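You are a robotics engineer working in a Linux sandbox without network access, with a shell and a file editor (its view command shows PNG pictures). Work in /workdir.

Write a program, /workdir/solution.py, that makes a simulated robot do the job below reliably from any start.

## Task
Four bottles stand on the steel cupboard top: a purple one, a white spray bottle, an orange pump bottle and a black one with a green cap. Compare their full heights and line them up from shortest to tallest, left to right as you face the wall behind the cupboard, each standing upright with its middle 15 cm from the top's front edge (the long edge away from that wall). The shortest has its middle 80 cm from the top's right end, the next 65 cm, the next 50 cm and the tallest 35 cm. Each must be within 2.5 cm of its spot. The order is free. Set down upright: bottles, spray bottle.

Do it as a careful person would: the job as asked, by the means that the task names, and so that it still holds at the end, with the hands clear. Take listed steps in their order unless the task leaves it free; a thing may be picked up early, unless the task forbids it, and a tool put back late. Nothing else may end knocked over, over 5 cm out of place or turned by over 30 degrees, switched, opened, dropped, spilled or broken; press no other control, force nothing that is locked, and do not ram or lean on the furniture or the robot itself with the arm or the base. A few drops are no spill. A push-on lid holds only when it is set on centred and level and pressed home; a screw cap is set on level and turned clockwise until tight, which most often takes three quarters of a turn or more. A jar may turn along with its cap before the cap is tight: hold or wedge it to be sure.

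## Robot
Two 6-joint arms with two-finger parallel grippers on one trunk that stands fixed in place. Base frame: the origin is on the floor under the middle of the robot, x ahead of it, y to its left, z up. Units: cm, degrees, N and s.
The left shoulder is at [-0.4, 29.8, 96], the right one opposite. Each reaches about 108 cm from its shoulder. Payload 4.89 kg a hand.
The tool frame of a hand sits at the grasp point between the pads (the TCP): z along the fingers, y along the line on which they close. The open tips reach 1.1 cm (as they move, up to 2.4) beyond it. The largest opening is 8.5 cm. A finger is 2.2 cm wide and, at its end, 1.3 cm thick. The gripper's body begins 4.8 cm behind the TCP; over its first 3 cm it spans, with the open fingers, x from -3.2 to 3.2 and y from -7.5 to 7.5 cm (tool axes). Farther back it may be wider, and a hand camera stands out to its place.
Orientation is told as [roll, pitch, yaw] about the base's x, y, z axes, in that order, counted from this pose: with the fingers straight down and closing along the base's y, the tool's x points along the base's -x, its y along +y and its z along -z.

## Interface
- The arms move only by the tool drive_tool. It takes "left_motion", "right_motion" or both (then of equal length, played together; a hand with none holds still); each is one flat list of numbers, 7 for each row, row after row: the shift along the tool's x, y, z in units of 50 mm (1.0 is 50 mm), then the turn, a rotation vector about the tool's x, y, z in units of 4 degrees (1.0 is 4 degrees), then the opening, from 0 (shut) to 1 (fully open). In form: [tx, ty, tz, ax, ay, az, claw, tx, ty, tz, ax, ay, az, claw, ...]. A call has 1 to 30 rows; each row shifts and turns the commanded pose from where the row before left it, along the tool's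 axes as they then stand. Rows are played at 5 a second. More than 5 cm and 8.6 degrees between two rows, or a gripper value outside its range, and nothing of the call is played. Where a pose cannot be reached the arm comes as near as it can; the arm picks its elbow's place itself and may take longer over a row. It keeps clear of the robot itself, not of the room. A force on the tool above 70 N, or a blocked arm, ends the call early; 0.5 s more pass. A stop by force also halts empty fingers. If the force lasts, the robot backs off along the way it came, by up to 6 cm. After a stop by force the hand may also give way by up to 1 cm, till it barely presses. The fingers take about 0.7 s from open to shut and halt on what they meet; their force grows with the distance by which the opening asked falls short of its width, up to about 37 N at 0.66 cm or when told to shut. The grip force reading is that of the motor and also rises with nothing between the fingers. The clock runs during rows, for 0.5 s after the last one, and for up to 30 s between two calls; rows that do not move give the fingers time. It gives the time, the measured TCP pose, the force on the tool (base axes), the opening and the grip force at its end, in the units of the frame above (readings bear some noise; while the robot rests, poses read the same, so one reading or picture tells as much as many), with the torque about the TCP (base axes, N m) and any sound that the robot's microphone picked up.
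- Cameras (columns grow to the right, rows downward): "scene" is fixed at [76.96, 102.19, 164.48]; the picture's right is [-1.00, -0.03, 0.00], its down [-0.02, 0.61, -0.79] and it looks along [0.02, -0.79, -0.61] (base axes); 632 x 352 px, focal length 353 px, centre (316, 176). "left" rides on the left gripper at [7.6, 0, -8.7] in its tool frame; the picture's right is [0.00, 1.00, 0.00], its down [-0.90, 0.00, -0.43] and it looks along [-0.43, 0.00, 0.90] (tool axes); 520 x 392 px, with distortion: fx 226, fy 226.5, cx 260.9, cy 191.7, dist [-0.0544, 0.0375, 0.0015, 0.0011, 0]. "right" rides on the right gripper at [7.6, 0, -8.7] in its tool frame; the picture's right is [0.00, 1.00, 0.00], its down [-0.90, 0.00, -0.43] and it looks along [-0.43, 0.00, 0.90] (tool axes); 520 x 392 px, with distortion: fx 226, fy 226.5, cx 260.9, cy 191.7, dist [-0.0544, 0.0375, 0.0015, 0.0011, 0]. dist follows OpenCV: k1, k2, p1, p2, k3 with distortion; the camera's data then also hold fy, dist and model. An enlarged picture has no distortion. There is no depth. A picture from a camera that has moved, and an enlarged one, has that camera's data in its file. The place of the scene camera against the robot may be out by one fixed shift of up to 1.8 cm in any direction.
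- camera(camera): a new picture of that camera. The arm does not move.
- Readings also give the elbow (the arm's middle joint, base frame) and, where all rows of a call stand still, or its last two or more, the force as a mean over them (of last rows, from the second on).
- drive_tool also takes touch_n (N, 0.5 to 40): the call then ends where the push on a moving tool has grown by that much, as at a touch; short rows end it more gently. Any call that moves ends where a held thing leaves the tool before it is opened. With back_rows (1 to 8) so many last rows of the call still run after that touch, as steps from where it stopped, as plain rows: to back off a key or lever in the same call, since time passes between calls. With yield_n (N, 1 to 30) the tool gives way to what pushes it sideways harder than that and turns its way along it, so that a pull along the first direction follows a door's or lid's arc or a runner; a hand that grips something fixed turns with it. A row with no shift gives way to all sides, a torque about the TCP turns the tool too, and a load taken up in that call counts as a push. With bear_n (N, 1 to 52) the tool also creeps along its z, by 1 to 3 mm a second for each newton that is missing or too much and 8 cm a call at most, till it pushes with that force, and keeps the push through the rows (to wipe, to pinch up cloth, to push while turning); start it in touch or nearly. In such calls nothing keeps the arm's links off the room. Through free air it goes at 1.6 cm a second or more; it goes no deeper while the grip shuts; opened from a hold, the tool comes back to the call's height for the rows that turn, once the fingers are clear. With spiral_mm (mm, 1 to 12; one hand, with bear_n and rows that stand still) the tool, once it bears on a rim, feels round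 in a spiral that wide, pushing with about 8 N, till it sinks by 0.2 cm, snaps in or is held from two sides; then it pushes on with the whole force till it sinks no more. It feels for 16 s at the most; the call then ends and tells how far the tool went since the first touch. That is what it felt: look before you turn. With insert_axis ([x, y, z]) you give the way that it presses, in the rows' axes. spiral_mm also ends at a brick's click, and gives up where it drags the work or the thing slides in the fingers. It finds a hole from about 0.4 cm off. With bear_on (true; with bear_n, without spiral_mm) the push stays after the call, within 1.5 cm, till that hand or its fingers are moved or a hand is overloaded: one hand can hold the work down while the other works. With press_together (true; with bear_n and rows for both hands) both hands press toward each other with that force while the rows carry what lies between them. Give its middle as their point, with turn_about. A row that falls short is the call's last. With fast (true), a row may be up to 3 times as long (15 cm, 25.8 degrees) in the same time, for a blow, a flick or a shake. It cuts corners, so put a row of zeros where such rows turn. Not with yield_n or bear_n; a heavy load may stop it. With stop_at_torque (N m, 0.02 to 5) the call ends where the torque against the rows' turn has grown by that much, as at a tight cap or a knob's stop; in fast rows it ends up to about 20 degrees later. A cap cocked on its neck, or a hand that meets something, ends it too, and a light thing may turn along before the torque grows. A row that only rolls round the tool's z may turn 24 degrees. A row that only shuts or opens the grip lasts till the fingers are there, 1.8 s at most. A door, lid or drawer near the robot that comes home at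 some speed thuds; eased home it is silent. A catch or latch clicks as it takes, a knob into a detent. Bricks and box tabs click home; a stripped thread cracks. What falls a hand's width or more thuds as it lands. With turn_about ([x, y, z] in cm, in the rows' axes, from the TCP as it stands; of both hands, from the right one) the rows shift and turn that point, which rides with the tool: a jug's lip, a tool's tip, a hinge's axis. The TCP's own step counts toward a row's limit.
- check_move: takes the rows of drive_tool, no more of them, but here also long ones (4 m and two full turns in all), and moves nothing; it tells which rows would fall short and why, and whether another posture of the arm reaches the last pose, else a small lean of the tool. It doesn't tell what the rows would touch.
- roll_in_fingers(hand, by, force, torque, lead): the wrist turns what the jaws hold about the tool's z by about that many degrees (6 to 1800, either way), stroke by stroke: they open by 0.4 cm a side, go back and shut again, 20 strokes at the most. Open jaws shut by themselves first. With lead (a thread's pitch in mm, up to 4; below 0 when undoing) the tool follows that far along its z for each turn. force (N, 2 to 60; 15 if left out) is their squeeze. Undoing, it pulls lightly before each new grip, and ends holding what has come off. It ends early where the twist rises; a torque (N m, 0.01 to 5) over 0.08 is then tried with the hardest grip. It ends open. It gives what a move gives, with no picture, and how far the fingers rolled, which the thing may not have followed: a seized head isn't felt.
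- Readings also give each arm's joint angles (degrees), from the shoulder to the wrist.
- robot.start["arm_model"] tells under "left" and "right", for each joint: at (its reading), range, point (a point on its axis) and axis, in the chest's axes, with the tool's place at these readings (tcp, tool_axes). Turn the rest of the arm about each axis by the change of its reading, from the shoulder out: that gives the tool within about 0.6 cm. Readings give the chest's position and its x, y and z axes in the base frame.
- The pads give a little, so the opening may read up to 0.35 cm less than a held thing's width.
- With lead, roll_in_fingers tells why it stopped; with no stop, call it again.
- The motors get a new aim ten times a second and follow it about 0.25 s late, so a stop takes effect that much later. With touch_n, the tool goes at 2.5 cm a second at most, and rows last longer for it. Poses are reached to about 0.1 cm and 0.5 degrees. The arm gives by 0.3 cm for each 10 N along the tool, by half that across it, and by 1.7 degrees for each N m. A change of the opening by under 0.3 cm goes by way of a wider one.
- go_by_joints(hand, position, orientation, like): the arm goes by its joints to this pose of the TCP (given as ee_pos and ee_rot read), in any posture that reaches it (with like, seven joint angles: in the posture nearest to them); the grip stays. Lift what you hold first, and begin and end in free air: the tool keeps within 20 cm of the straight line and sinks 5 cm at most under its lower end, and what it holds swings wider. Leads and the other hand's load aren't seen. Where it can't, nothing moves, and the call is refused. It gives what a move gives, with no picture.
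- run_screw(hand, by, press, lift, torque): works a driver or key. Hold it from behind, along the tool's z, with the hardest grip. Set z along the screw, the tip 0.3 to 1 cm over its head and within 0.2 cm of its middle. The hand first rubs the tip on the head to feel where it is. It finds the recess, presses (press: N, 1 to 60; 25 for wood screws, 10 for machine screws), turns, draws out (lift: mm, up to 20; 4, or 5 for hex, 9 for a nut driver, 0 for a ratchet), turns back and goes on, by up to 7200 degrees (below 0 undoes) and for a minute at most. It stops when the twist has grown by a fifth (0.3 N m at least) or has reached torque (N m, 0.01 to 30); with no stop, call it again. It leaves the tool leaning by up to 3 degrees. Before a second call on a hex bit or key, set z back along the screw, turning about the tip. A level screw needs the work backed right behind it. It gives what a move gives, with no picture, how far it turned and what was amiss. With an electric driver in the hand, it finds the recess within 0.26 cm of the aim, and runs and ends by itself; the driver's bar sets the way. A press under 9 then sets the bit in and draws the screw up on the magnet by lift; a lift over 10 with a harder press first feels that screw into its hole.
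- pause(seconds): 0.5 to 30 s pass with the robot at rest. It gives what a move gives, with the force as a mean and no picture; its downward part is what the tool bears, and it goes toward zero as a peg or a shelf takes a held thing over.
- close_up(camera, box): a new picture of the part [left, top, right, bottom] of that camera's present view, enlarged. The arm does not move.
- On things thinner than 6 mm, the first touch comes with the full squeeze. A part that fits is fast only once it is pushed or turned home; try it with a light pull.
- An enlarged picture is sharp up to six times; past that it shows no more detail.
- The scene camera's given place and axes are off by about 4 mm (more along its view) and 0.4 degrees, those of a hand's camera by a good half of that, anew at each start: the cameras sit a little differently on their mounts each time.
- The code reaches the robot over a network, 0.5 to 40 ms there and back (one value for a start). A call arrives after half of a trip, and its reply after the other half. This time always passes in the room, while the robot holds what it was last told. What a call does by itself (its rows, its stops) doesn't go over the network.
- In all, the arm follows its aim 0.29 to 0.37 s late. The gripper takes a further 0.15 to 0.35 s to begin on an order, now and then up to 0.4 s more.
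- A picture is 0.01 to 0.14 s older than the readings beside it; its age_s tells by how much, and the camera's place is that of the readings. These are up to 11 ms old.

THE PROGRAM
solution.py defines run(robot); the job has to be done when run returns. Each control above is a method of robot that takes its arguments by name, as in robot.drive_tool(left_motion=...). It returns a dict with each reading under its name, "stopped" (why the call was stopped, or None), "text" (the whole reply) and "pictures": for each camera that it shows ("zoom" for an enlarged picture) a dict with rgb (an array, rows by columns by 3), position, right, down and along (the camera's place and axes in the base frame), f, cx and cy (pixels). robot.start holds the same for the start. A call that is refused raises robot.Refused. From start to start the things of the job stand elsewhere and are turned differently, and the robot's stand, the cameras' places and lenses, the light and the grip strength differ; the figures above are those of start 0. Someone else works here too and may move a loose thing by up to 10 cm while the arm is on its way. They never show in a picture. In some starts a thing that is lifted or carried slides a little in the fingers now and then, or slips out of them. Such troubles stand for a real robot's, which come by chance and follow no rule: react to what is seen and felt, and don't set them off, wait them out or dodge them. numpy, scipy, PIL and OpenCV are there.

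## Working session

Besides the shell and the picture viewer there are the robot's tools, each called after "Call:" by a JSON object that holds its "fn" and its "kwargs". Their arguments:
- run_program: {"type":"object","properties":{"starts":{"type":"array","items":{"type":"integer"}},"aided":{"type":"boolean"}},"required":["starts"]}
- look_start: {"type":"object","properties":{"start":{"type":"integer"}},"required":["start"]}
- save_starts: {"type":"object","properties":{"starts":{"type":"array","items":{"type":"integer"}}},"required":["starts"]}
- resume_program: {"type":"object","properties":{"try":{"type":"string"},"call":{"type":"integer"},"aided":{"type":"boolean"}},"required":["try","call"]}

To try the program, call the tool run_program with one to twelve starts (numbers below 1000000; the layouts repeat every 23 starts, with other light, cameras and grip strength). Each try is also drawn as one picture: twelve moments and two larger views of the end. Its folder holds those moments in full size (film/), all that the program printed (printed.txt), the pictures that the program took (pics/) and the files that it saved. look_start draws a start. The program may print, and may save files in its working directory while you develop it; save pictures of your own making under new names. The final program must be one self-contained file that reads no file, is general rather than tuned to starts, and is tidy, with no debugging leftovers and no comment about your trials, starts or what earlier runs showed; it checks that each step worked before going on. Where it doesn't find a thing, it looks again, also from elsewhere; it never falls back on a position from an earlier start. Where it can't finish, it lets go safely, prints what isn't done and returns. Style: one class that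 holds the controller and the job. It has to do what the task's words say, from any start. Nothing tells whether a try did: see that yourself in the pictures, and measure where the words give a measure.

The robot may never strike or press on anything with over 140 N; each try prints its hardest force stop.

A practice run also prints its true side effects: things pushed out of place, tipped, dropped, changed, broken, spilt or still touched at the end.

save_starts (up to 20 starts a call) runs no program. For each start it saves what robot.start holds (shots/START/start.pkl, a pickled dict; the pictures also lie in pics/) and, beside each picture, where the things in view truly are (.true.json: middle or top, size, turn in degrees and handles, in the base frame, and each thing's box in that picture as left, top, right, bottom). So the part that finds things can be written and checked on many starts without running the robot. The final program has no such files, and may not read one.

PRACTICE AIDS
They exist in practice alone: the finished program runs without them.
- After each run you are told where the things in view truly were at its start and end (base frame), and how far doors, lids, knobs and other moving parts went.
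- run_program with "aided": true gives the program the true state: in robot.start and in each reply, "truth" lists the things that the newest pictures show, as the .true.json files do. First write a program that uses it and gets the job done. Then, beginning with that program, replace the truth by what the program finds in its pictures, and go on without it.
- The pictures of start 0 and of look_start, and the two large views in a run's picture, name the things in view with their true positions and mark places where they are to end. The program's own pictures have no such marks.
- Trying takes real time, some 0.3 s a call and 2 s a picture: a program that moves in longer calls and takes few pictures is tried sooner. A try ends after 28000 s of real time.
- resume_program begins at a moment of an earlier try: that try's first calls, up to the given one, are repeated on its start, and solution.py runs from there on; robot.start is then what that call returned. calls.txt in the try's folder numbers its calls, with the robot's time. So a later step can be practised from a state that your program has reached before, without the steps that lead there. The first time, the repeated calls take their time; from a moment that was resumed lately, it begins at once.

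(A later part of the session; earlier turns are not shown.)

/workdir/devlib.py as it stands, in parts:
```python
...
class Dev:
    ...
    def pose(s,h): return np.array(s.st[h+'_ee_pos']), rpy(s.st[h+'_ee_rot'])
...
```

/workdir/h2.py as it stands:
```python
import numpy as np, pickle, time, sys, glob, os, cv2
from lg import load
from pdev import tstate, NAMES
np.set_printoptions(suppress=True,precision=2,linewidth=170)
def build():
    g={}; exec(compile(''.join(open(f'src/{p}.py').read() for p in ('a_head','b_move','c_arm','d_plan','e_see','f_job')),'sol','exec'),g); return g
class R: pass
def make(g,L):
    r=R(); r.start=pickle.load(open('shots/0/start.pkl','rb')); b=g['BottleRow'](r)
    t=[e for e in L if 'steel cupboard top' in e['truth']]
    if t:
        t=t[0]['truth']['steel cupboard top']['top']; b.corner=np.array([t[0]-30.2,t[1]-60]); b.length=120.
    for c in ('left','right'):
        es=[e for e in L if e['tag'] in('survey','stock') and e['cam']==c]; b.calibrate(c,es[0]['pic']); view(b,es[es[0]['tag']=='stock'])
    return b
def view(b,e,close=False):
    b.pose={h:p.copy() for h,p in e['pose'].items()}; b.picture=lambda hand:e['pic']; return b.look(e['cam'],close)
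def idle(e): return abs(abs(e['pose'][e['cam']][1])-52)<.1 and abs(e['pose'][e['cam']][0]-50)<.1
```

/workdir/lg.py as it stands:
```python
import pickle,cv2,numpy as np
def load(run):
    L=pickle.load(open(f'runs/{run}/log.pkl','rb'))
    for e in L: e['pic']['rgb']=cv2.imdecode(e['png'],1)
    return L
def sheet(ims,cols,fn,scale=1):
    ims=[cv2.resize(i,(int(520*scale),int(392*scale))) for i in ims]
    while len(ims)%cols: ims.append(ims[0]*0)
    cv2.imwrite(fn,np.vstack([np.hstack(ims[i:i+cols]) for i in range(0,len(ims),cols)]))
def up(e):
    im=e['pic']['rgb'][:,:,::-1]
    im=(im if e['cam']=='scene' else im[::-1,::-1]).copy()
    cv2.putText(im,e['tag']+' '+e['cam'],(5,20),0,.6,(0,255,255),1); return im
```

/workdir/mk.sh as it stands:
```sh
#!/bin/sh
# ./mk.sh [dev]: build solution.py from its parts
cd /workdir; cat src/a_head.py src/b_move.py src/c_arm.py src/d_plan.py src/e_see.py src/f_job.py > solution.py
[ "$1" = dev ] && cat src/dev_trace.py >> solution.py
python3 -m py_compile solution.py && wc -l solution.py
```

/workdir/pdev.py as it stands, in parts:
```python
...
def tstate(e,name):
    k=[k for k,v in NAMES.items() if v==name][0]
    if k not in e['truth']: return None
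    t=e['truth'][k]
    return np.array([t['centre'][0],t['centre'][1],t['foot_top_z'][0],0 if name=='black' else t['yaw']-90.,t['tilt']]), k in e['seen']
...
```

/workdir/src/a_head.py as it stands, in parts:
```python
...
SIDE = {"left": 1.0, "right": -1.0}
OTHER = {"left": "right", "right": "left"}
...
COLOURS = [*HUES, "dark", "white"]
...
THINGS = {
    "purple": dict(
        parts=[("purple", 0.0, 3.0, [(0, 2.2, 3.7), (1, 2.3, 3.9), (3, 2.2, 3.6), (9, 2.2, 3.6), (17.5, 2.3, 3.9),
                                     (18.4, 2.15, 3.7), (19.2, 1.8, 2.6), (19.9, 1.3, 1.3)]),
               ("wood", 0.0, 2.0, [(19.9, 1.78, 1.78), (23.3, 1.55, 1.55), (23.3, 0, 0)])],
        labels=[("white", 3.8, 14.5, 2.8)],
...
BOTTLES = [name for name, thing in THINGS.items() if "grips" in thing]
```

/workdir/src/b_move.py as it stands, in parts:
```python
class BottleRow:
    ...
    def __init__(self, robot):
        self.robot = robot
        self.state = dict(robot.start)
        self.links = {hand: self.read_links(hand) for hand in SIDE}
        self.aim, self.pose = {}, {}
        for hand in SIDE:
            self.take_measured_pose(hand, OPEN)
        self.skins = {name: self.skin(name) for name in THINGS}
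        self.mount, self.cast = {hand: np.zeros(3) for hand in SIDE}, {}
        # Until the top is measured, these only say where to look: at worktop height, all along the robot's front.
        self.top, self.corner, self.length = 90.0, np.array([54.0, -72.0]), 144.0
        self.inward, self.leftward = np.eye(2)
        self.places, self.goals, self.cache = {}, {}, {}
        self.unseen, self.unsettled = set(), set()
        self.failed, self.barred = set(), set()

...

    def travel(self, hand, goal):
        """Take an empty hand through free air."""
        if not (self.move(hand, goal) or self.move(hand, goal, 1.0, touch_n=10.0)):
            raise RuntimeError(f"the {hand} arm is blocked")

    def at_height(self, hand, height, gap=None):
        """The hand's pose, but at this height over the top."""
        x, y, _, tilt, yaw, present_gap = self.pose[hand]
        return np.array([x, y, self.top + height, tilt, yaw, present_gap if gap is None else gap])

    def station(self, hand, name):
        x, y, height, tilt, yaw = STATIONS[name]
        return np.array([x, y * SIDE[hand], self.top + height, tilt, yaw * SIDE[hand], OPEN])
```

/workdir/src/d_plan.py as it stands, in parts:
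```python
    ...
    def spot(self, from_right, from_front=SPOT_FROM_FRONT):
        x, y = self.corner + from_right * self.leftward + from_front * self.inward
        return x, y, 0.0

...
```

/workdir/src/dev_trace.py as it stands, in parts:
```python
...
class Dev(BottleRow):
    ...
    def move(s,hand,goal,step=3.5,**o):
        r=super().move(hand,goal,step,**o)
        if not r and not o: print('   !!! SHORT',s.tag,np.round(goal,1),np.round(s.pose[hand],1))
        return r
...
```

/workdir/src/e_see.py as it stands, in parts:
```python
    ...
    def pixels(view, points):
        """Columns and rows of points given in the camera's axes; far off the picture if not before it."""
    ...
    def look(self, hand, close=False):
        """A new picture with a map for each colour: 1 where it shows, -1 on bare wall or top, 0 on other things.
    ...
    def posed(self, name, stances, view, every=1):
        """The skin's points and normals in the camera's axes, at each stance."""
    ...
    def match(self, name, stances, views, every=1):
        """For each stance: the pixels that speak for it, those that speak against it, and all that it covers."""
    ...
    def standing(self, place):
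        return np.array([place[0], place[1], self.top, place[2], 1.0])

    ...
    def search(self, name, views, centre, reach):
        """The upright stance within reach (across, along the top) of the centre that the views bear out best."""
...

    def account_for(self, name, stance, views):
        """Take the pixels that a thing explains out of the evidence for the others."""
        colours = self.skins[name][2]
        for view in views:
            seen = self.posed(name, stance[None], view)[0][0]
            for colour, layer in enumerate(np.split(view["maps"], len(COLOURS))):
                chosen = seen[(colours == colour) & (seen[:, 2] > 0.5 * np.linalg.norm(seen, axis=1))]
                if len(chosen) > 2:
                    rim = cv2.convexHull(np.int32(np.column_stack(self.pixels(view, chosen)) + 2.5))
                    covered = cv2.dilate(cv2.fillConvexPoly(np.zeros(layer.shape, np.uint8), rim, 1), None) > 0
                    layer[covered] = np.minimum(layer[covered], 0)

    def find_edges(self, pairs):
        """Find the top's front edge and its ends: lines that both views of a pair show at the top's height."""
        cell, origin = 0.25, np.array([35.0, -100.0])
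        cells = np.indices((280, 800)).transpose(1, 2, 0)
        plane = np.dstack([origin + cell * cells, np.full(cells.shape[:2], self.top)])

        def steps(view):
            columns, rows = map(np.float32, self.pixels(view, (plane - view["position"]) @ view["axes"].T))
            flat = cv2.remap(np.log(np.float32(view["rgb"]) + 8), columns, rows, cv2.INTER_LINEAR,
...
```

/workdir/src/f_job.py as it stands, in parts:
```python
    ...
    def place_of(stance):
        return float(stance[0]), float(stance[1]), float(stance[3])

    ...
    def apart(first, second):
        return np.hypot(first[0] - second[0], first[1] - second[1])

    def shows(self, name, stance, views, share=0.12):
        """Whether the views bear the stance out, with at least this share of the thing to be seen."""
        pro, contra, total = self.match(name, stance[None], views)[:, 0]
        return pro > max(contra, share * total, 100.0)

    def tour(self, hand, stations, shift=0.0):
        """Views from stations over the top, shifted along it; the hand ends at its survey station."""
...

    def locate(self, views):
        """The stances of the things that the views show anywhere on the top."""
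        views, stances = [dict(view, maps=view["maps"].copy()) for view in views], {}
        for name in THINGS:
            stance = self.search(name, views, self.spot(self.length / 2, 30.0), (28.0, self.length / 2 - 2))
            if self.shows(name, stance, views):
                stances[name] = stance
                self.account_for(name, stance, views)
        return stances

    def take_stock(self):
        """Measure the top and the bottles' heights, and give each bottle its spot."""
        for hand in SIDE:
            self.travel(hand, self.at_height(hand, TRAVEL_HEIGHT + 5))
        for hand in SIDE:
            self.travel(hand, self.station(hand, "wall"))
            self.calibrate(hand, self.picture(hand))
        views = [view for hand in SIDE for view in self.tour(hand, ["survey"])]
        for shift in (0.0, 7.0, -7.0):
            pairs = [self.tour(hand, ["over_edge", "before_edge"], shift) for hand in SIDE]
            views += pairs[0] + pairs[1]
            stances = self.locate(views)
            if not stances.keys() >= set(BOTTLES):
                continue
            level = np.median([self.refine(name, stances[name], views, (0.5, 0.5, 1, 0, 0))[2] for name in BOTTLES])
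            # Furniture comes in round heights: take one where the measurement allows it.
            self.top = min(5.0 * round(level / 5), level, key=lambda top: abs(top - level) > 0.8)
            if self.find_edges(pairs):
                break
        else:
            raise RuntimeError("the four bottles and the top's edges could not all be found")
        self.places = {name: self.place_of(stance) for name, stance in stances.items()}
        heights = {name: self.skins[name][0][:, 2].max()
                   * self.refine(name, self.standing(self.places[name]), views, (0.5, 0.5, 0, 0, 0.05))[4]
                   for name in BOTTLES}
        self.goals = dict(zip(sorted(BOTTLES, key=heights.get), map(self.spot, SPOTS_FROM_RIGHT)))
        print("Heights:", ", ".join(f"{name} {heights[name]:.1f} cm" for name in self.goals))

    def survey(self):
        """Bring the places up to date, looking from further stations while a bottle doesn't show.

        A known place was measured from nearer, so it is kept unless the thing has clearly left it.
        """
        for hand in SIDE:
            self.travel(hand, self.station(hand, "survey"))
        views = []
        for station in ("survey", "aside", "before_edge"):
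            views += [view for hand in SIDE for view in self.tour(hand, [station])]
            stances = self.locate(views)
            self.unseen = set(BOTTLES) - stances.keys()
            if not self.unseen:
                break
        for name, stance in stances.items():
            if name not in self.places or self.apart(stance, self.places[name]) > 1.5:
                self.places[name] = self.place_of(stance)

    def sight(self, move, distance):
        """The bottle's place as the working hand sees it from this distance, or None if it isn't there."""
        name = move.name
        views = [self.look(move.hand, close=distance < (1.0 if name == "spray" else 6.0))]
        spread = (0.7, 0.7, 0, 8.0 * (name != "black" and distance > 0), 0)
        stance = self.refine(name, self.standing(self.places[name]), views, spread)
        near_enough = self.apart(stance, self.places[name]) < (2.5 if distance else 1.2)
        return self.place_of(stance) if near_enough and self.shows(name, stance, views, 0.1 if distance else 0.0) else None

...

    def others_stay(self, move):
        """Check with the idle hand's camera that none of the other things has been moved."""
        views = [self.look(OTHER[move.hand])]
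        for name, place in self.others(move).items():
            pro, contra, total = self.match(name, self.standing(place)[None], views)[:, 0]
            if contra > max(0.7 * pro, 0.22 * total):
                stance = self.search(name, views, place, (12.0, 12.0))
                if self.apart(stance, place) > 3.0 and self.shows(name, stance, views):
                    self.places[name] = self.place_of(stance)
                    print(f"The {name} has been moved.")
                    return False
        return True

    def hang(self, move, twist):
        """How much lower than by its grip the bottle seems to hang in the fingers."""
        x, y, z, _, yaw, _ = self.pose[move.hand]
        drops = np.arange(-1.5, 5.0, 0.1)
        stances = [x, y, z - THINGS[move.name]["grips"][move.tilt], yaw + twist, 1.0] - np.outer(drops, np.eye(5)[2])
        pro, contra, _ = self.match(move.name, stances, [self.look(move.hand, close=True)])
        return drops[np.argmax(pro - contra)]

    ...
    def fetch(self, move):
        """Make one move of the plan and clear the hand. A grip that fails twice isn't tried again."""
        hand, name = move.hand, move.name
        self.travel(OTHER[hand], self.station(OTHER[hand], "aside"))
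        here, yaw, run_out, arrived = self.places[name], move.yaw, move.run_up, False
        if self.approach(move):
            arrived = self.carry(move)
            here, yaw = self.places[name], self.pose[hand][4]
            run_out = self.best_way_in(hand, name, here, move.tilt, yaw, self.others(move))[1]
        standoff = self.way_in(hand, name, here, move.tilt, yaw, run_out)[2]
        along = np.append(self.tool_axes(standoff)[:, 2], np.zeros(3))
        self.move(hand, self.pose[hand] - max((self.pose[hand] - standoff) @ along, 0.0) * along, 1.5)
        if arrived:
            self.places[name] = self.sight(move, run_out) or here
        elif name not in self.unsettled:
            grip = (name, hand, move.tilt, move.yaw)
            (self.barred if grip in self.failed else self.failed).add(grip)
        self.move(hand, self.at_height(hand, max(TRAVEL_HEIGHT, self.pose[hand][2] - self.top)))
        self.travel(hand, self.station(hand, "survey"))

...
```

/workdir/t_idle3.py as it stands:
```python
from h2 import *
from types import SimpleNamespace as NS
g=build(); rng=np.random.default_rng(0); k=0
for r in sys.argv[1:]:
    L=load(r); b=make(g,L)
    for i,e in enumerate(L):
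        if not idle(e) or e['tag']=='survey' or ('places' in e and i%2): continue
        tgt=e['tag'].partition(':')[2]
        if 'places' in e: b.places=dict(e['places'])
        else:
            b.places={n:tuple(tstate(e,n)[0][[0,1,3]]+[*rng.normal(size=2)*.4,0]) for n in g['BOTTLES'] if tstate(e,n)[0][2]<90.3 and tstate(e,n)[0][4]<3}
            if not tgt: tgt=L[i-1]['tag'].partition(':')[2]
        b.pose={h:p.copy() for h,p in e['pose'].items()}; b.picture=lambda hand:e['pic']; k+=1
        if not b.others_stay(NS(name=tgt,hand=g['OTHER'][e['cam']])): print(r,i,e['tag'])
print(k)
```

View /workdir/runs/013_start1/film.png

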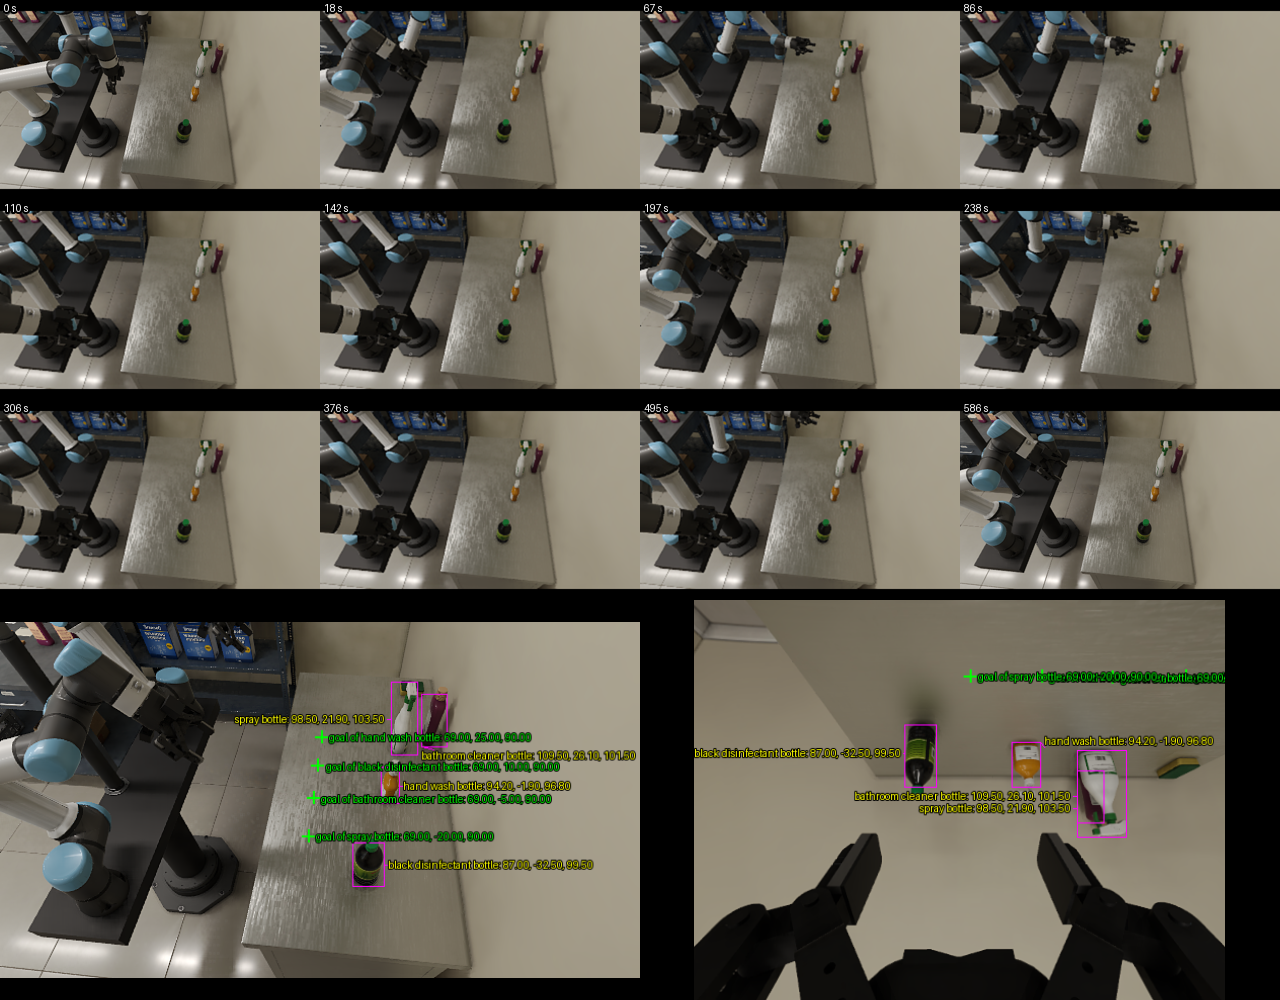

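```bash
cd /workdir && grep -v '^ *$' runs/013_start3/printed.txt | cut -c1-200 | grep -B8 -A8 'slipped out'; cat > t_v.py <<'E'
from h2 import *
g=build(); L=load('013_start1'); b=make(g,L)
ii=[i for i,e in enumerate(L) if e['tag']=='survey'][:2]+[17]; ims=[]
for i in ii:
    e=L[i]; v=view(b,e); m=np.split(v['maps'],7)
    a=e['pic']['rgb'][::-1,::-1,::-1]; row=[a]
    for k in (0,6): row.append(cv2.cvtColor(np.uint8(127+127*m[k][2:-2,2:-2][::-1,::-1]),cv2.COLOR_GRAY2BGR))
    ims.append(np.hstack([x[110:270] for x in row])); print(i,e['tag'],e['cam'])
cv2.imwrite('v/a.png',np.vstack(ims))
E
OMP_NUM_THREADS=1 python3 t_v.py
```

```text
   sight 9.0 e(0.0 -0.0 -1) shift 0.1 p 0.90 c 0.02 pro 14268 
   sight 5.5 e(0.1 -0.0 1) shift 0.1 p 0.55 c 0.01 pro 11386 
   sight 0.0 e(0.1 -0.0 1) shift 0.1 p 0.62 c 0.01 pro 24003 
   hang 0.0 gap 3.5 Fz 0.1 true 0.0 e(0.1 -0.0 1)
   hang 0.0 gap 3.5 Fz -5.4 true 0.0 e(0.0 -0.0 1)
   hang 0.0 gap 3.5 Fz -4.6 true 0.0 e(-0.0 -0.0 1)
   hang 0.0 gap 3.5 Fz -5.3 true 0.0 e(0.0 0.0 1)
   down None [ 60.5 -32.3] t 435.2
The purple bottle has slipped out of the fingers.
   !!! STOP out:purple stopped in row 4 (right hand): the held thing left the tool; the commanded pose is now the measured one
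   !!! SHORT out:purple [ 49.4 -32.3 122.   32.    0.    0. ] [ 58.8 -32.3 116.   32.3   0.    0. ]
  locate 2 ['purplee(0.0 0.0 -0)', 'blacke(-0.1 0.1 0)', 'spraye(-0.6 0.3 19)', 'pumpe(-0.1 0.1 -2)', 'sponge[101.9  45.6  12.5]']
MOVE t=445.5 purple right 32 -10.0 22.0 cost 37 [  60.5  -32.3 -180.3] -> [ 69.3  -9.8 -10. ]
   sight 22.0 e(0.1 0.0 -1) shift 0.1 p 0.82 c 0.02 pro 6490 
   sight 15.0 e(0.1 0.0 -1) shift 0.0 p 0.81 c 0.02 pro 8891 
   sight 9.0 e(0.1 -0.0 -1) shift 0.0 p 0.89 c 0.02 pro 13916 
   sight 5.5 e(0.1 -0.0 -0) shift 0.0 p 0.55 c 0.01 pro 11440 
18 survey left
19 survey right
17 in:spray right
```

View /workdir/v/a.png

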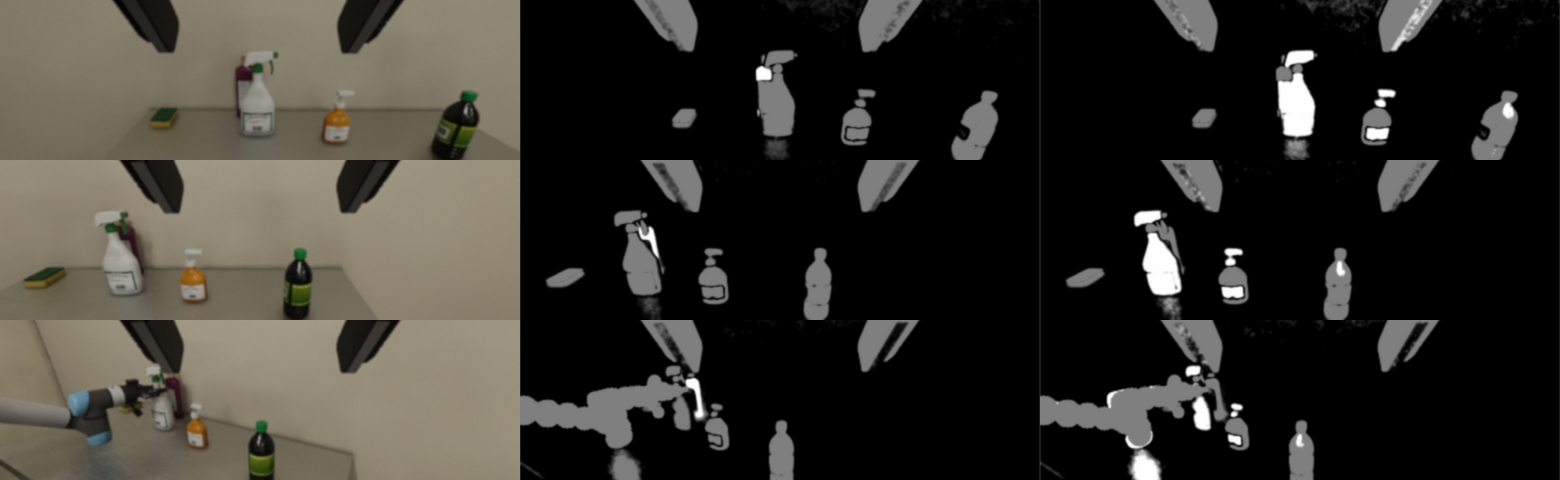

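```bash
cd /workdir && python3 - <<'E'
def sub(path, old, new):
    s=open(path).read(); assert s.count(old)==1, (path, old); open(path,'w').write(s.replace(old,new))
def between(path,a,b,new):
    s=open(path).read(); i=s.index(a); j=s.index(b,i); open(path,'w').write(s[:i]+new+s[j:])
F='src/f_job.py'; S='src/e_see.py'
between(S,'    def account_for(','    def find_edges','''    def without_others(self, name, stances, views):
        """Copies of the views in which the other things' own colours count neither for nor against this one."""
        views = [dict(view, maps=view["maps"].copy()) for view in views]
        for view, other in itertools.product(views, stances.keys() - {name}):
            seen, colours = self.posed(other, stances[other][None], view)[0][0], self.skins[other][2]
            layers = view["maps"].reshape(len(COLOURS), -1, view["maps"].shape[1])
            for colour, layer in enumerate(layers):
                chosen = seen[(colours == colour) & (seen[:, 2] > 0.5 * np.linalg.norm(seen, axis=1))]
                if len(chosen) > 2:
                    rim = cv2.convexHull(np.int32(np.column_stack(self.pixels(view, chosen)) + 2.5))
                    covered = cv2.dilate(cv2.fillConvexPoly(np.zeros(layer.shape, np.uint8), rim, 1), None) > 0
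                    layer[covered] = np.minimum(layer[covered], 0)
        return views

''')
between(F,'    def locate(','    def take_stock','''    def locate(self, views):
        """The stances of the things that the views show anywhere on the top.

        Each is sought twice, the second time with all the others known.
        """
        stances = {}
        for name in 2 * list(THINGS):
            own = self.without_others(name, stances, views)
            stances[name] = self.search(name, own, self.spot(self.length / 2, 30.0), (28.0, self.length / 2 - 2))
            if not self.shows(name, stances[name], own):
                del stances[name]
        return stances

''')
between(F,'    def survey(','    def sight','''    def survey(self):
        """Bring the places up to date. If a bottle doesn't show at its place, look from further stations too.

        A known place was measured from nearer, so it is kept unless the thing has clearly left it.
        """
        for hand in SIDE:
            self.travel(hand, self.station(hand, "survey"))
        views = []
        for stations in (["survey"], ["aside", "before_edge"]):
            views += [view for hand in SIDE for view in self.tour(hand, stations)]
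            stances = self.locate(views)
            self.unseen = set(BOTTLES) - stances.keys()
            moved = {name: self.place_of(stance) for name, stance in stances.items()
                     if name not in self.places or self.apart(stance, self.places[name]) > 1.5}
            if not self.unseen and moved.keys().isdisjoint(BOTTLES):
                break
        self.places.update(moved)

''')
between(F,'    def others_stay(','    def hang','''    def others_stay(self, move):
        """Check with the idle hand's camera that none of the other bottles has been moved."""
        view, stances = self.look(OTHER[move.hand]), {name: self.standing(at) for name, at in self.places.items()}
        for name in set(BOTTLES) - {move.name}:
            pro, contra, total = self.match(name, stances[name][None], [view])[:, 0]
            if contra > max(0.7 * pro, 0.22 * total):
                own = self.without_others(name, stances, [view])
                stance = self.search(name, own, stances[name], (12.0, 12.0))
                if self.apart(stance, stances[name]) > 3.0 and self.shows(name, stance, own, 0.2):
                    print(f"The {name} bottle seems to have been moved.")
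                    return False
        return True

''')
E
cat > t_loc.py <<'E'
from h2 import *
import collections
g=build(); E=collections.defaultdict(list)
for r in sys.argv[1:]:
    L=load(r); b=make(g,L); last=None
    for i,e in enumerate(L):
        if e['tag']=='survey' and e['cam']=='left' and abs(e['pose']['left'][0]-46)<.1 and L[i+1]['cam']=='right':
            T=np.array([tstate(L[i+1],n)[0][:2] for n in g['BOTTLES']])
            if last is not None and np.abs(T-last).max()<.3: continue
            last=T; V=[view(b,e),view(b,L[i+1])]; t0=time.time(); S=b.locate(V); t0=time.time()-t0
            for n in g['BOTTLES']:
                t=tstate(L[i+1],n)[0]
                if n not in S: print(r,i,n,'unseen',t); continue
                s=S[n]; d=s[:2]-t[:2]; dy=(s[3]-t[3]+180)%360-180
                if n=='purple': dy=(dy+90)%180-90
                if n=='black': dy=0
                q=b.match(n,s[None],b.without_others(n,S,V))[:,0]
                if t[4]<5: E[n].append([*d,dy,*q[:2]/q[2]])
                if np.hypot(*d)>1.2 or abs(dy)>22 or t[4]>5: print(r,i,n,np.round(t,1),np.round(d,2),round(dy),q[:2]/q[2])
print(t0)
for n in E: a=np.array(E[n]); print(n,len(a),a.min(0),a.max(0))
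E
R=($(ls runs | grep -E '^(008|01[13])')); (OMP_NUM_THREADS=1 python3 t_loc.py ${R[@]:0:13} > /tmp/a.txt & OMP_NUM_THREADS=1 python3 t_loc.py ${R[@]:13} > /tmp/b.txt; wait); cat /tmp/a.txt /tmp/b.txt
```

```text
008_start16 4 purple [103.   36.2  90.    0.    0. ] [-1.25 -0.14] -41 [0.23 0.08]
008_start16 22 purple [103.   36.2  90.    0.    0. ] [-1.12 -0.1 ] -43 [0.23 0.08]
011_start13 39 spray [103.3  27.7  90.    0.    0. ] [-1.19  0.2 ] -6 [0.73 0.06]
5.5138468742370605
purple 62 [ -1.25  -0.29 -42.68   0.23   0.02] [0.43 0.15 1.13 0.87 0.08]
black 62 [-0.77 -0.33  0.    0.22  0.02] [0.31 0.44 0.   0.49 0.21]
spray 62 [-1.19 -0.21 -5.74  0.53  0.03] [ 0.02  0.3  19.14  0.8   0.12]
pump 62 [-0.62 -0.31 -8.62  0.28  0.04] [ 0.12  0.11 15.95  0.73  0.11]
011_start16 4 purple [103.   36.2  90.    0.    0. ] [-1.22 -0.17] -42 [0.23 0.08]
011_start16 24 purple [103.   36.2  90.    0.    0. ] [-1.3  -0.23] -41 [0.23 0.08]
011_start3 103 spray [105.2  -3.4  89.5   7.   39. ] [-3.3  -0.26] -177 [0.62 0.2 ]
013_start1 18 purple [109.5  26.1  90.    0.    0. ] [-0.05 -0.32] -23 [0.15 0.12]
013_start16 32 purple [103.   36.2  90.    0.    0. ] [-1.25 -0.18] -40 [0.24 0.06]
013_start16 53 purple [103.   36.2  90.    0.    0. ] [-1.21 -0.19] -40 [0.24 0.06]
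4.977386236190796
purple 61 [ -1.3   -0.6  -42.05   0.15   0.02] [0.42 0.11 1.44 0.87 0.12]
black 61 [-0.43 -0.58  0.    0.24  0.02] [0.43 0.17 0.   0.5  0.22]
spray 60 [ -0.83  -0.32 -18.3    0.49   0.04] [ 0.01  0.3  21.21  0.79  0.11]
pump 61 [-0.4  -0.38 -5.85  0.32  0.04] [0.16 0.12 4.38 0.75 0.08]
```

```bash
cd /workdir && grep -A6 -B4 'SLID spray' runs/011_start3/printed.txt | sed -e 's/err \[[^]]*\]//' | cut -c1-220; grep -A9 'SLID spray 3.9' runs/011_start16/printed.txt | sed -e 's/err \[[^]]*\]//' | cut -c1-220; python3 - <<'E'
from lg import *
L=load('011_start3'); sheet([up(e) for e in L[-9:-1]],4,'v/a.png',.7)
E
```

```text
   rise2    t=282.9 tcp [103.6, -4.47, 108.8]  F [-0.4, 0.3, -1.3] T [0.0, 0.02, 0.02] gap 3.75 0.1 | rel [ 0. -0.] foot 90.0 hang 18.8 tilt 0 yaw 90.0 
   shut     t=284.5 tcp [103.58, -4.42, 108.85]  F [-1.4, 1.4, 1.3] T [0.06, 0.01, 0.0] gap 3.04 27.3 | rel [ 0.1 -0.2] foot 90.0 hang 18.8 tilt 1 yaw 90.0 
   lift     t=286.6 tcp [103.67, -4.5, 112.2]  F [0.3, -0.8, -8.3] T [-0.02, 0.0, 0.04] gap 3.04 26.6 | rel [ 0.  -0.2] foot 93.3 hang 18.9 tilt 1 yaw 90.0 
   carry    t=291.3 tcp [95.59, -9.26, 112.51]  F [-0.2, 0.4, -4.8] T [-0.15, 0.09, 0.02] gap 3.16 0.4 | rel [3.3 1.7] foot 89.7 hang 22.8 tilt 8 yaw 96.0 stopped in row 12 (right hand): the force on the tool changed by 
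   !!! SLID spray 4.0 tilt 8 stopped in row 12 (right hand): the force on the tool changed by as much as was asked; the commanded pose now lies on the row's line, as far along as the tool got
   slid     t=292.9 tcp [95.49, -9.25, 112.4]  F [0.1, 0.1, -0.2] T [0.0, 0.01, -0.01] gap 0.01 21.9 | rel [2.8 3.2] foot 90.0 hang 22.4 tilt 0 yaw 105.0 
   opened   t=295.9 tcp [95.47, -9.26, 112.4]  F [-1.3, -0.4, -0.2] T [0.01, 0.03, 0.02] gap 3.86 0.1 | rel [3.2 3.4] foot 90.0 hang 22.4 tilt 2 yaw 105.0 
   lowered  t=300.0 tcp [95.48, -9.3, 108.91]  F [-1.2, 0.2, 0.2] T [0.03, 0.05, 0.03] gap 3.86 0.1 | rel [3.1 3.4] foot 90.0 hang 18.9 tilt 2 yaw 105.0 
   reshut   t=304.2 tcp [98.6, -5.98, 108.8]  F [-0.4, 0.8, -0.4] T [-0.01, 0.03, -0.02] gap 0.01 22.5 | rel [6.5 2.5] foot 89.7 hang 19.1 tilt 38 yaw 101.0 
   lift     t=306.2 tcp [98.58, -5.92, 112.3]  F [0.4, -0.2, 0.1] T [0.06, 0.03, -0.04] gap 0.01 21.3 | rel [6.6 2.5] foot 89.5 hang 22.8 tilt 39 yaw 97.0 
   !!! SLID spray 4.0 tilt 39 None
   slid     t=307.8 tcp [98.59, -5.94, 112.29]  F [-0.5, -0.4, 0.0] T [0.03, 0.0, 0.01] gap 0.01 22.0 | rel [6.6 2.5] foot 89.5 hang 22.8 tilt 39 yaw 97.0 
   opened   t=310.6 tcp [98.59, -5.94, 112.3]  F [0.2, 0.2, -0.6] T [0.02, -0.04, -0.01] gap 3.88 0.0 | rel [6.6 2.5] foot 89.5 hang 22.8 tilt 39 yaw 97.0 
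   !!! FELL
SUMMARY [('pump', [0.0, 0.0, 2.0], 0), ('black', [0.0, 0.1, 0.0], 0), ('purple', [-0.1, -37.9, -1.0], 0), ('spray', [36.2, 21.6, 7.0], 39)]
                                                                                                   
                                                                                                   
   !!! SLID spray 3.9 tilt 6 stopped in row 6 (left hand): the force on the tool changed by as much as was asked; the commanded pose now lies on the row's line, as far along as the tool got
   slid     t=162.1 tcp [66.0, -7.44, 112.35]  F [-0.3, -0.1, 0.0] T [0.01, 0.03, -0.02] gap 0.0 22.8 | rel [ 3.4 -0.3] foot 89.9 hang 22.4 tilt 5 yaw 89.0 
   opened   t=165.1 tcp [65.98, -7.43, 112.34]  F [-0.4, 0.4, 0.8] T [0.0, 0.01, 0.04] gap 3.86 0.0 | rel [ 3.2 -0.3] foot 89.9 hang 22.4 tilt 4 yaw 88.0 
   lowered  t=169.3 tcp [66.15, -7.38, 108.82]  F [0.6, -1.2, -0.1] T [0.01, -0.01, -0.05] gap 3.86 0.1 | rel [ 2.1 -0.3] foot 90.0 hang 18.8 tilt 0 yaw 88.0 
   reshut   t=172.6 tcp [68.4, -7.46, 108.78]  F [-0.1, 0.6, 0.8] T [-0.03, 0.0, 0.02] gap 3.04 30.6 | rel [-0.1 -0.2] foot 90.0 hang 18.8 tilt 0 yaw 88.0 
   lift     t=174.7 tcp [68.31, -7.63, 112.29]  F [-0.5, 0.1, -7.3] T [0.0, 0.01, -0.03] gap 3.04 31.6 | rel [-0.1 -0.2] foot 93.5 hang 18.8 tilt 0 yaw 88.0 
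   carry    t=178.5 tcp [66.2, -14.97, 112.16]  F [0.4, -0.2, -7.7] T [0.02, -0.02, 0.02] gap 3.04 30.8 | rel [-0.1 -0.2] foot 93.4 hang 18.8 tilt 0 yaw 89.0 
   carry    t=184.5 tcp [74.08, -25.13, 112.33]  F [0.2, 0.2, -7.7] T [0.02, -0.01, -0.02] gap 3.04 30.6 | rel [-0.1 -0.3] foot 93.6 hang 18.7 tilt 0 yaw 89.0 
   down     t=187.6 tcp [74.04, -24.95, 108.77]  F [0.7, -0.4, -4.7] T [-0.03, -0.05, 0.0] gap 3.04 30.6 | rel [-0.  -0.2] foot 90.0 hang 18.8 tilt 0 yaw 89.0 stopped in row 13 (left hand): the force on the tool changed 
   out      t=196.1 tcp [52.39, -21.19, 108.97]  F [0.2, 0.5, -0.7] T [-0.01, 0.05, -0.01] gap 6.4 0.0 | rel [21.6 -4. ] foot 90.0 hang 19.0 tilt 0 yaw 89.0 
```

View /workdir/v/a.png

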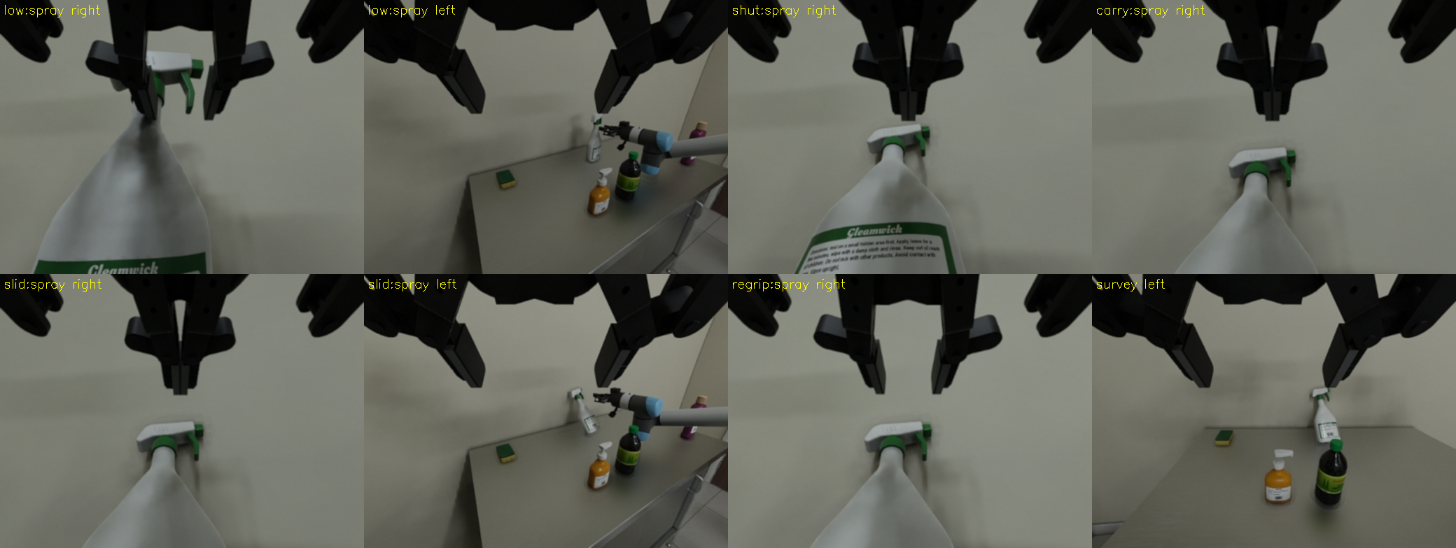

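```bash
cd /workdir && cat > ed.py <<'E'
def sub(path, old, new):
    s=open(path).read(); assert s.count(old)==1, (path, s.count(old), old); open(path,'w').write(s.replace(old,new))
def between(path,a,b,new):
    s=open(path).read(); i=s.index(a); j=s.index(b,i); open(path,'w').write(s[:i]+new+s[j:])
A,B,C,P,S,F,D=[f'/workdir/src/{p}.py' for p in ('a_head','b_move','c_arm','d_plan','e_see','f_job','dev_trace')]
E
python3 - <<'E'
from ed import *
sub(F,'''        """Check with the idle hand's camera that none of the other bottles has been moved."""
''','''        """Check with the idle hand's camera that none of the other bottles has been moved.

        The next survey settles any doubt, so each place is doubted only once.
        """
''')
sub(F,'''            if contra > max(0.7 * pro, 0.22 * total):
''','''            if contra > max(0.7 * pro, 0.22 * total) and self.places[name] not in self.doubted:
''')
sub(F,'''                    print(f"The {name} bottle seems''','''                    self.doubted.add(self.places[name])
                    print(f"The {name} bottle seems''')
sub(B,'self.unseen, self.unsettled = set(), set()','self.unseen, self.unsettled, self.doubted = set(), set(), set()')
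sub(B,'''    def travel(self, hand, goal):''','''    def travel(self, hand, goal, step=3.5):''')
sub(B,'self.move(hand, goal) or','self.move(hand, goal, step) or')
sub(F,'self.move(hand, self.pose[hand] - max(','self.travel(hand, self.pose[hand] - max(')
sub(F,'self.move(hand, self.at_height(hand, max(','self.travel(hand, self.at_height(hand, max(')
E
sed -i 's/b.picture=lambda hand:e\[.pic.\]; k+=1/b.picture=lambda hand:e["pic"]; k+=1; b.doubted=set()\n        if any(n not in b.places for n in g["BOTTLES"] if n!=tgt): continue/' t_idle3.py
R=($(ls runs | grep -E '^01[123]' | grep -v '013_start1$')); (OMP_NUM_THREADS=1 python3 t_idle3.py ${R[@]:0:14} > /tmp/a.txt 2>&1 & OMP_NUM_THREADS=1 python3 t_idle3.py ${R[@]:14} > /tmp/b.txt 2>&1; wait); cat /tmp/a.txt /tmp/b.txt;  ./mk.sh dev
```

```text
The pump bottle seems to have been moved.
011_start13 56 restcarry:spray
The spray bottle seems to have been moved.
011_start14 95 restcarry:pump
The pump bottle seems to have been moved.
011_start16 48 restcarry:spray
The pump bottle seems to have been moved.
011_start7 97 restcarry:spray
339
111
992 solution.py
```

Call:
{"fn": "run_program", "kwargs": {"starts": [1,2,4,6,7,8,9,10,11,12,13,14], "aided": true}}

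```text
start 1: the simulator could not run this start; take another

start 2: the simulator could not run this start; take another

start 4: the program ran to its end; ended at 950 s after 362 calls; force stops 0; side effects: none; picture: runs/014_start4/film.png
truly, at the start (base frame, cm): hand wash bottle middle [83.9, 0.2, 96.8], turned 90.0 degrees; steel cupboard top top [89.2, 10.0, 90.0], turned -90.0 degrees; black disinfectant bottle middle [105.5, -10.4, 99.5], turned -20.0 degrees; bathroom cleaner bottle middle [96.8, 32.4, 101.5], turned 90.0 degrees; spray bottle middle [104.3, 15.2, 103.5], turned 90.0 degrees; hand wash bottle pump middle [83.9, -0.8, 105.8], slid to -0.0 (shut 0.0, open 1.3); bottle cap middle [96.8, 32.4, 111.6], turned 90.0 degrees
truly, at the end (base frame, cm): hand wash bottle middle [74.0, 30.2, 96.8], turned 90.0 degrees; steel cupboard top top [89.2, 10.0, 90.0], turned -90.0 degrees; black disinfectant bottle middle [73.8, 15.2, 99.5], turned -28.0 degrees; bathroom cleaner bottle middle [73.9, 0.0, 101.5], turned 90.0 degrees; spray bottle middle [73.8, -15.1, 103.5], turned 90.0 degrees; spray bottle trigger middle [73.9, -18.7, 112.5], turned to -0.0 degrees (shut 0.0, open 20.0); bottle cap middle [73.8, 15.2, 108.4], turned -28.0 degrees; hand wash bottle pump middle [74.0, 29.2, 105.8], slid to -0.0 (shut 0.0, open 1.3); bottle cap middle [73.9, 0.0, 111.6], turned 90.0 degrees
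truly, parts that move: hand wash bottle pump slides from 0 (shut) to 13 (open) mm: -0 at the start, -0 to -0 on the way, -0 at the end; spray bottle trigger turns from 0 (shut) to 20 (open) degrees: -0 at the start, -0 to -0 on the way, -0 at the end; left steel cupboard sliding door slides from 0 (shut) to 440 (open) mm: 0 at the start, 0 to 0 on the way, 0 at the end

start 6: the program ran to its end; ended at 507 s after 225 calls; force stops 0; side effects: none; picture: runs/014_start6/film.png
truly, at the start (base frame, cm): hand wash bottle middle [74.9, -3.1, 96.8], turned 90.0 degrees; steel cupboard top top [84.2, 5.0, 90.0], turned -90.0 degrees; black disinfectant bottle middle [76.0, -45.3, 99.5], turned 150.0 degrees; bathroom cleaner bottle middle [77.9, 25.4, 101.5], turned 90.0 degrees; spray bottle middle [78.0, -16.4, 103.5], turned 90.0 degrees; bottle cap middle [77.9, 25.4, 111.6], turned 90.0 degrees; hand wash bottle pump middle [74.9, -4.1, 105.8], slid to -0.0 (shut 0.0, open 1.3); bottle cap middle [76.0, -45.3, 108.4], turned 150.0 degrees
truly, at the end (base frame, cm): hand wash bottle middle [69.0, 25.0, 96.8], turned 91.0 degrees; steel cupboard top top [84.2, 5.0, 90.0], turned -90.0 degrees; black disinfectant bottle middle [69.1, 10.0, 99.5], turned 150.0 degrees; bathroom cleaner bottle middle [69.1, -5.0, 101.5], turned 90.0 degrees; spray bottle middle [68.8, -20.0, 103.5], turned 90.0 degrees; spray bottle trigger middle [68.8, -23.7, 112.5], turned to -0.0 degrees (shut 0.0, open 20.0); hand wash bottle pump middle [69.0, 24.0, 105.8], slid to -0.0 (shut 0.0, open 1.3); bottle cap middle [69.1, 10.0, 108.4], turned 150.0 degrees; bottle cap middle [69.1, -5.0, 111.6], turned 90.0 degrees
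truly, parts that move: hand wash bottle pump slides from 0 (shut) to 13 (open) mm: -0 at the start, -0 to -0 on the way, -0 at the end; spray bottle trigger turns from 0 (shut) to 20 (open) degrees: -0 at the start, -0 to -0 on the way, -0 at the end; left steel cupboard sliding door slides from 0 (shut) to 440 (open) mm: 0 at the start, 0 to 0 on the way, 0 at the end

start 7: the simulator could not run this start; take another

start 8: the program ran to its end; ended at 900 s after 358 calls; force stops 0; side effects: none; picture: runs/014_start8/film.png
truly, at the start (base frame, cm): hand wash bottle middle [74.8, 0.2, 96.8], turned 90.0 degrees; steel cupboard top top [84.2, 0.0, 90.0], turned -90.0 degrees; black disinfectant bottle middle [81.0, -23.6, 99.5], turned 60.0 degrees; bathroom cleaner bottle middle [85.2, 55.8, 101.5], turned 90.0 degrees; spray bottle middle [99.3, 33.8, 103.5], turned 90.0 degrees; hand wash bottle pump middle [74.8, -0.8, 105.8], slid to -0.0 (shut 0.0, open 1.3); bottle cap middle [85.2, 55.8, 111.6], turned 90.0 degrees; bottle cap middle [81.0, -23.6, 108.4], turned 60.0 degrees; spray bottle trigger middle [99.3, 30.2, 112.5], turned to -0.0 degrees (shut 0.0, open 20.0)
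truly, at the end (base frame, cm): hand wash bottle middle [69.0, 19.9, 96.8], turned 91.0 degrees; steel cupboard top top [84.2, 0.0, 90.0], turned -90.0 degrees; black disinfectant bottle middle [68.7, 5.0, 99.5], turned 59.0 degrees; bathroom cleaner bottle middle [68.9, -9.9, 101.5], turned 90.0 degrees; spray bottle middle [69.0, -25.2, 103.5], turned 90.0 degrees; spray bottle trigger middle [69.0, -28.9, 112.5], turned to -0.0 degrees (shut 0.0, open 20.0); bottle cap middle [68.9, -9.9, 111.6], turned 90.0 degrees; bottle cap middle [68.7, 5.0, 108.4], turned 59.0 degrees
truly, parts that move: hand wash bottle pump slides from 0 (shut) to 13 (open) mm: -0 at the start, -0 to -0 on the way, -0 at the end; spray bottle trigger turns from 0 (shut) to 20 (open) degrees: -0 at the start, -0 to -0 on the way, -0 at the end; left steel cupboard sliding door slides from 0 (shut) to 440 (open) mm: 0 at the start, 0 to 0 on the way, 0 at the end

start 9: the program ran to its end; ended at 842 s after 330 calls; force stops 0; side effects: none; picture: runs/014_start9/film.png
truly, at the start (base frame, cm): hand wash bottle middle [97.3, -20.4, 96.8], turned 90.0 degrees; steel cupboard top top [89.2, 0.0, 90.0], turned -90.0 degrees; black disinfectant bottle middle [76.9, -28.6, 99.5], turned 60.0 degrees; bathroom cleaner bottle middle [70.5, 32.7, 101.5], turned 90.0 degrees; spray bottle middle [84.0, 13.0, 103.5], turned 90.0 degrees; bottle cap middle [76.9, -28.6, 108.4], turned 60.0 degrees; bottle cap middle [70.5, 32.7, 111.6], turned 90.0 degrees
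truly, at the end (base frame, cm): hand wash bottle middle [73.8, 19.9, 96.8], turned 90.0 degrees; steel cupboard top top [89.2, 0.0, 90.0], turned -90.0 degrees; black disinfectant bottle middle [73.6, 4.9, 99.5], turned 60.0 degrees; bathroom cleaner bottle middle [74.8, -10.0, 101.5], turned 89.0 degrees; spray bottle middle [73.8, -25.0, 103.5], turned 90.0 degrees; spray bottle trigger middle [73.8, -28.7, 112.5], turned to -0.0 degrees (shut 0.0, open 20.0); bottle cap middle [74.8, -10.0, 111.6], turned 89.0 degrees; hand wash bottle pump middle [73.8, 18.9, 105.8], slid to -0.0 (shut 0.0, open 1.3); bottle cap middle [73.6, 4.9, 108.4], turned 60.0 degrees
truly, parts that move: spray bottle trigger turns from 0 (shut) to 20 (open) degrees: -0 at the start, -0 to -0 on the way, -0 at the end; hand wash bottle pump slides from 0 (shut) to 13 (open) mm: -0 at the start, -0 to -0 on the way, -0 at the end; left steel cupboard sliding door slides from 0 (shut) to 440 (open) mm: 0 at the start, 0 to 0 on the way, 0 at the end

start 10: the program ran to its end; ended at 739 s after 295 calls; force stops 0; side effects: none; picture: runs/014_start10/film.png
truly, at the start (base frame, cm): hand wash bottle middle [99.8, -25.2, 96.8], turned 90.0 degrees; steel cupboard top top [84.2, 10.0, 90.0], turned -90.0 degrees; black disinfectant bottle middle [96.3, -42.3, 99.5], turned -124.0 degrees; bathroom cleaner bottle middle [78.4, 49.1, 101.5], turned 90.0 degrees; spray bottle middle [86.2, -5.2, 103.5], turned 90.0 degrees; spray bottle trigger middle [86.2, -8.8, 112.5], turned to -0.0 degrees (shut 0.0, open 20.0)
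truly, at the end (base frame, cm): hand wash bottle middle [69.1, 30.1, 96.8], turned 91.0 degrees; steel cupboard top top [84.2, 10.0, 90.0], turned -90.0 degrees; black disinfectant bottle middle [68.8, 15.0, 99.5], turned -124.0 degrees; bathroom cleaner bottle middle [69.2, 0.2, 101.5], turned 90.0 degrees; spray bottle middle [69.0, -15.1, 103.5], turned 89.0 degrees; spray bottle trigger middle [68.9, -18.7, 112.5], turned to -0.0 degrees (shut 0.0, open 20.0); bottle cap middle [68.8, 15.0, 108.4], turned -124.0 degrees; hand wash bottle pump middle [69.1, 29.1, 105.8], slid to -0.0 (shut 0.0, open 1.3); bottle cap middle [69.2, 0.2, 111.6], turned 90.0 degrees
truly, parts that move: spray bottle trigger turns from 0 (shut) to 20 (open) degrees: -0 at the start, -0 to -0 on the way, -0 at the end; hand wash bottle pump slides from 0 (shut) to 13 (open) mm: -0 at the start, -0 to -0 on the way, -0 at the end; left steel cupboard sliding door slides from 0 (shut) to 440 (open) mm: 0 at the start, 0 to 0 on the way, 0 at the end

start 11: the simulator could not run this start; take another

start 12: the simulator could not run this start; take another

start 13: the program ran to its end; ended at 527 s after 220 calls; force stops 0; side effects: none; picture: runs/014_start13/film.png
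truly, at the start (base frame, cm): hand wash bottle middle [80.8, 10.7, 96.8], turned 90.0 degrees; steel cupboard top top [84.2, 0.0, 90.0], turned -90.0 degrees; black disinfectant bottle middle [96.3, -37.4, 99.5], turned -168.0 degrees; bathroom cleaner bottle middle [100.8, 10.3, 101.5], turned 90.0 degrees; spray bottle middle [103.3, 27.7, 103.5], turned 90.0 degrees
truly, at the end (base frame, cm): hand wash bottle middle [69.1, 20.2, 96.8], turned 90.0 degrees; steel cupboard top top [84.2, 0.0, 90.0], turned -90.0 degrees; black disinfectant bottle middle [96.3, -37.4, 99.5], turned -168.0 degrees; bathroom cleaner bottle middle [69.0, -9.7, 101.5], turned 90.0 degrees; spray bottle middle [60.2, -20.2, 103.5], turned 89.0 degrees; spray bottle trigger middle [60.1, -23.8, 112.5], turned to -0.0 degrees (shut 0.0, open 20.0); bottle cap middle [69.0, -9.7, 111.6], turned 90.0 degrees
truly, parts that move: hand wash bottle pump slides from 0 (shut) to 13 (open) mm: -0 at the start, -0 to -0 on the way, -0 at the end; spray bottle trigger turns from 0 (shut) to 20 (open) degrees: -0 at the start, -0 to -0 on the way, -0 at the end; left steel cupboard sliding door slides from 0 (shut) to 440 (open) mm: 0 at the start, 0 to 0 on the way, 0 at the end

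start 14: the program ran to its end; ended at 729 s after 289 calls; force stops 0; side effects: none; picture: runs/014_start14/film.png
truly, at the start (base frame, cm): hand wash bottle middle [90.3, -38.5, 96.8], turned 90.0 degrees; steel cupboard top top [84.2, 10.0, 90.0], turned -90.0 degrees; black disinfectant bottle middle [71.8, -44.0, 99.5], turned -91.0 degrees; bathroom cleaner bottle middle [99.1, 14.5, 101.5], turned 90.0 degrees; spray bottle middle [99.2, -8.0, 103.5], turned 90.0 degrees; bottle cap middle [71.8, -44.0, 108.4], turned -91.0 degrees
truly, at the end (base frame, cm): hand wash bottle middle [90.3, -38.5, 96.8], turned 90.0 degrees; steel cupboard top top [84.2, 10.0, 90.0], turned -90.0 degrees; black disinfectant bottle middle [86.7, -1.8, 99.5], turned -130.0 degrees; bathroom cleaner bottle middle [69.3, 0.2, 101.5], turned 89.0 degrees; spray bottle middle [69.0, -15.3, 103.5], turned 80.0 degrees; bottle cap middle [86.7, -1.8, 108.4], turned -130.0 degrees; bottle cap middle [69.3, 0.2, 111.6], turned 89.0 degrees; spray bottle trigger middle [68.3, -19.0, 112.5], turned to -0.0 degrees (shut 0.0, open 20.0); hand wash bottle pump middle [90.3, -39.5, 105.8], slid to -0.0 (shut 0.0, open 1.3)
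truly, parts that move: hand wash bottle pump slides from 0 (shut) to 13 (open) mm: -0 at the start, -0 to -0 on the way, -0 at the end; spray bottle trigger turns from 0 (shut) to 20 (open) degrees: -0 at the start, -0 to -0 on the way, -0 at the end
```

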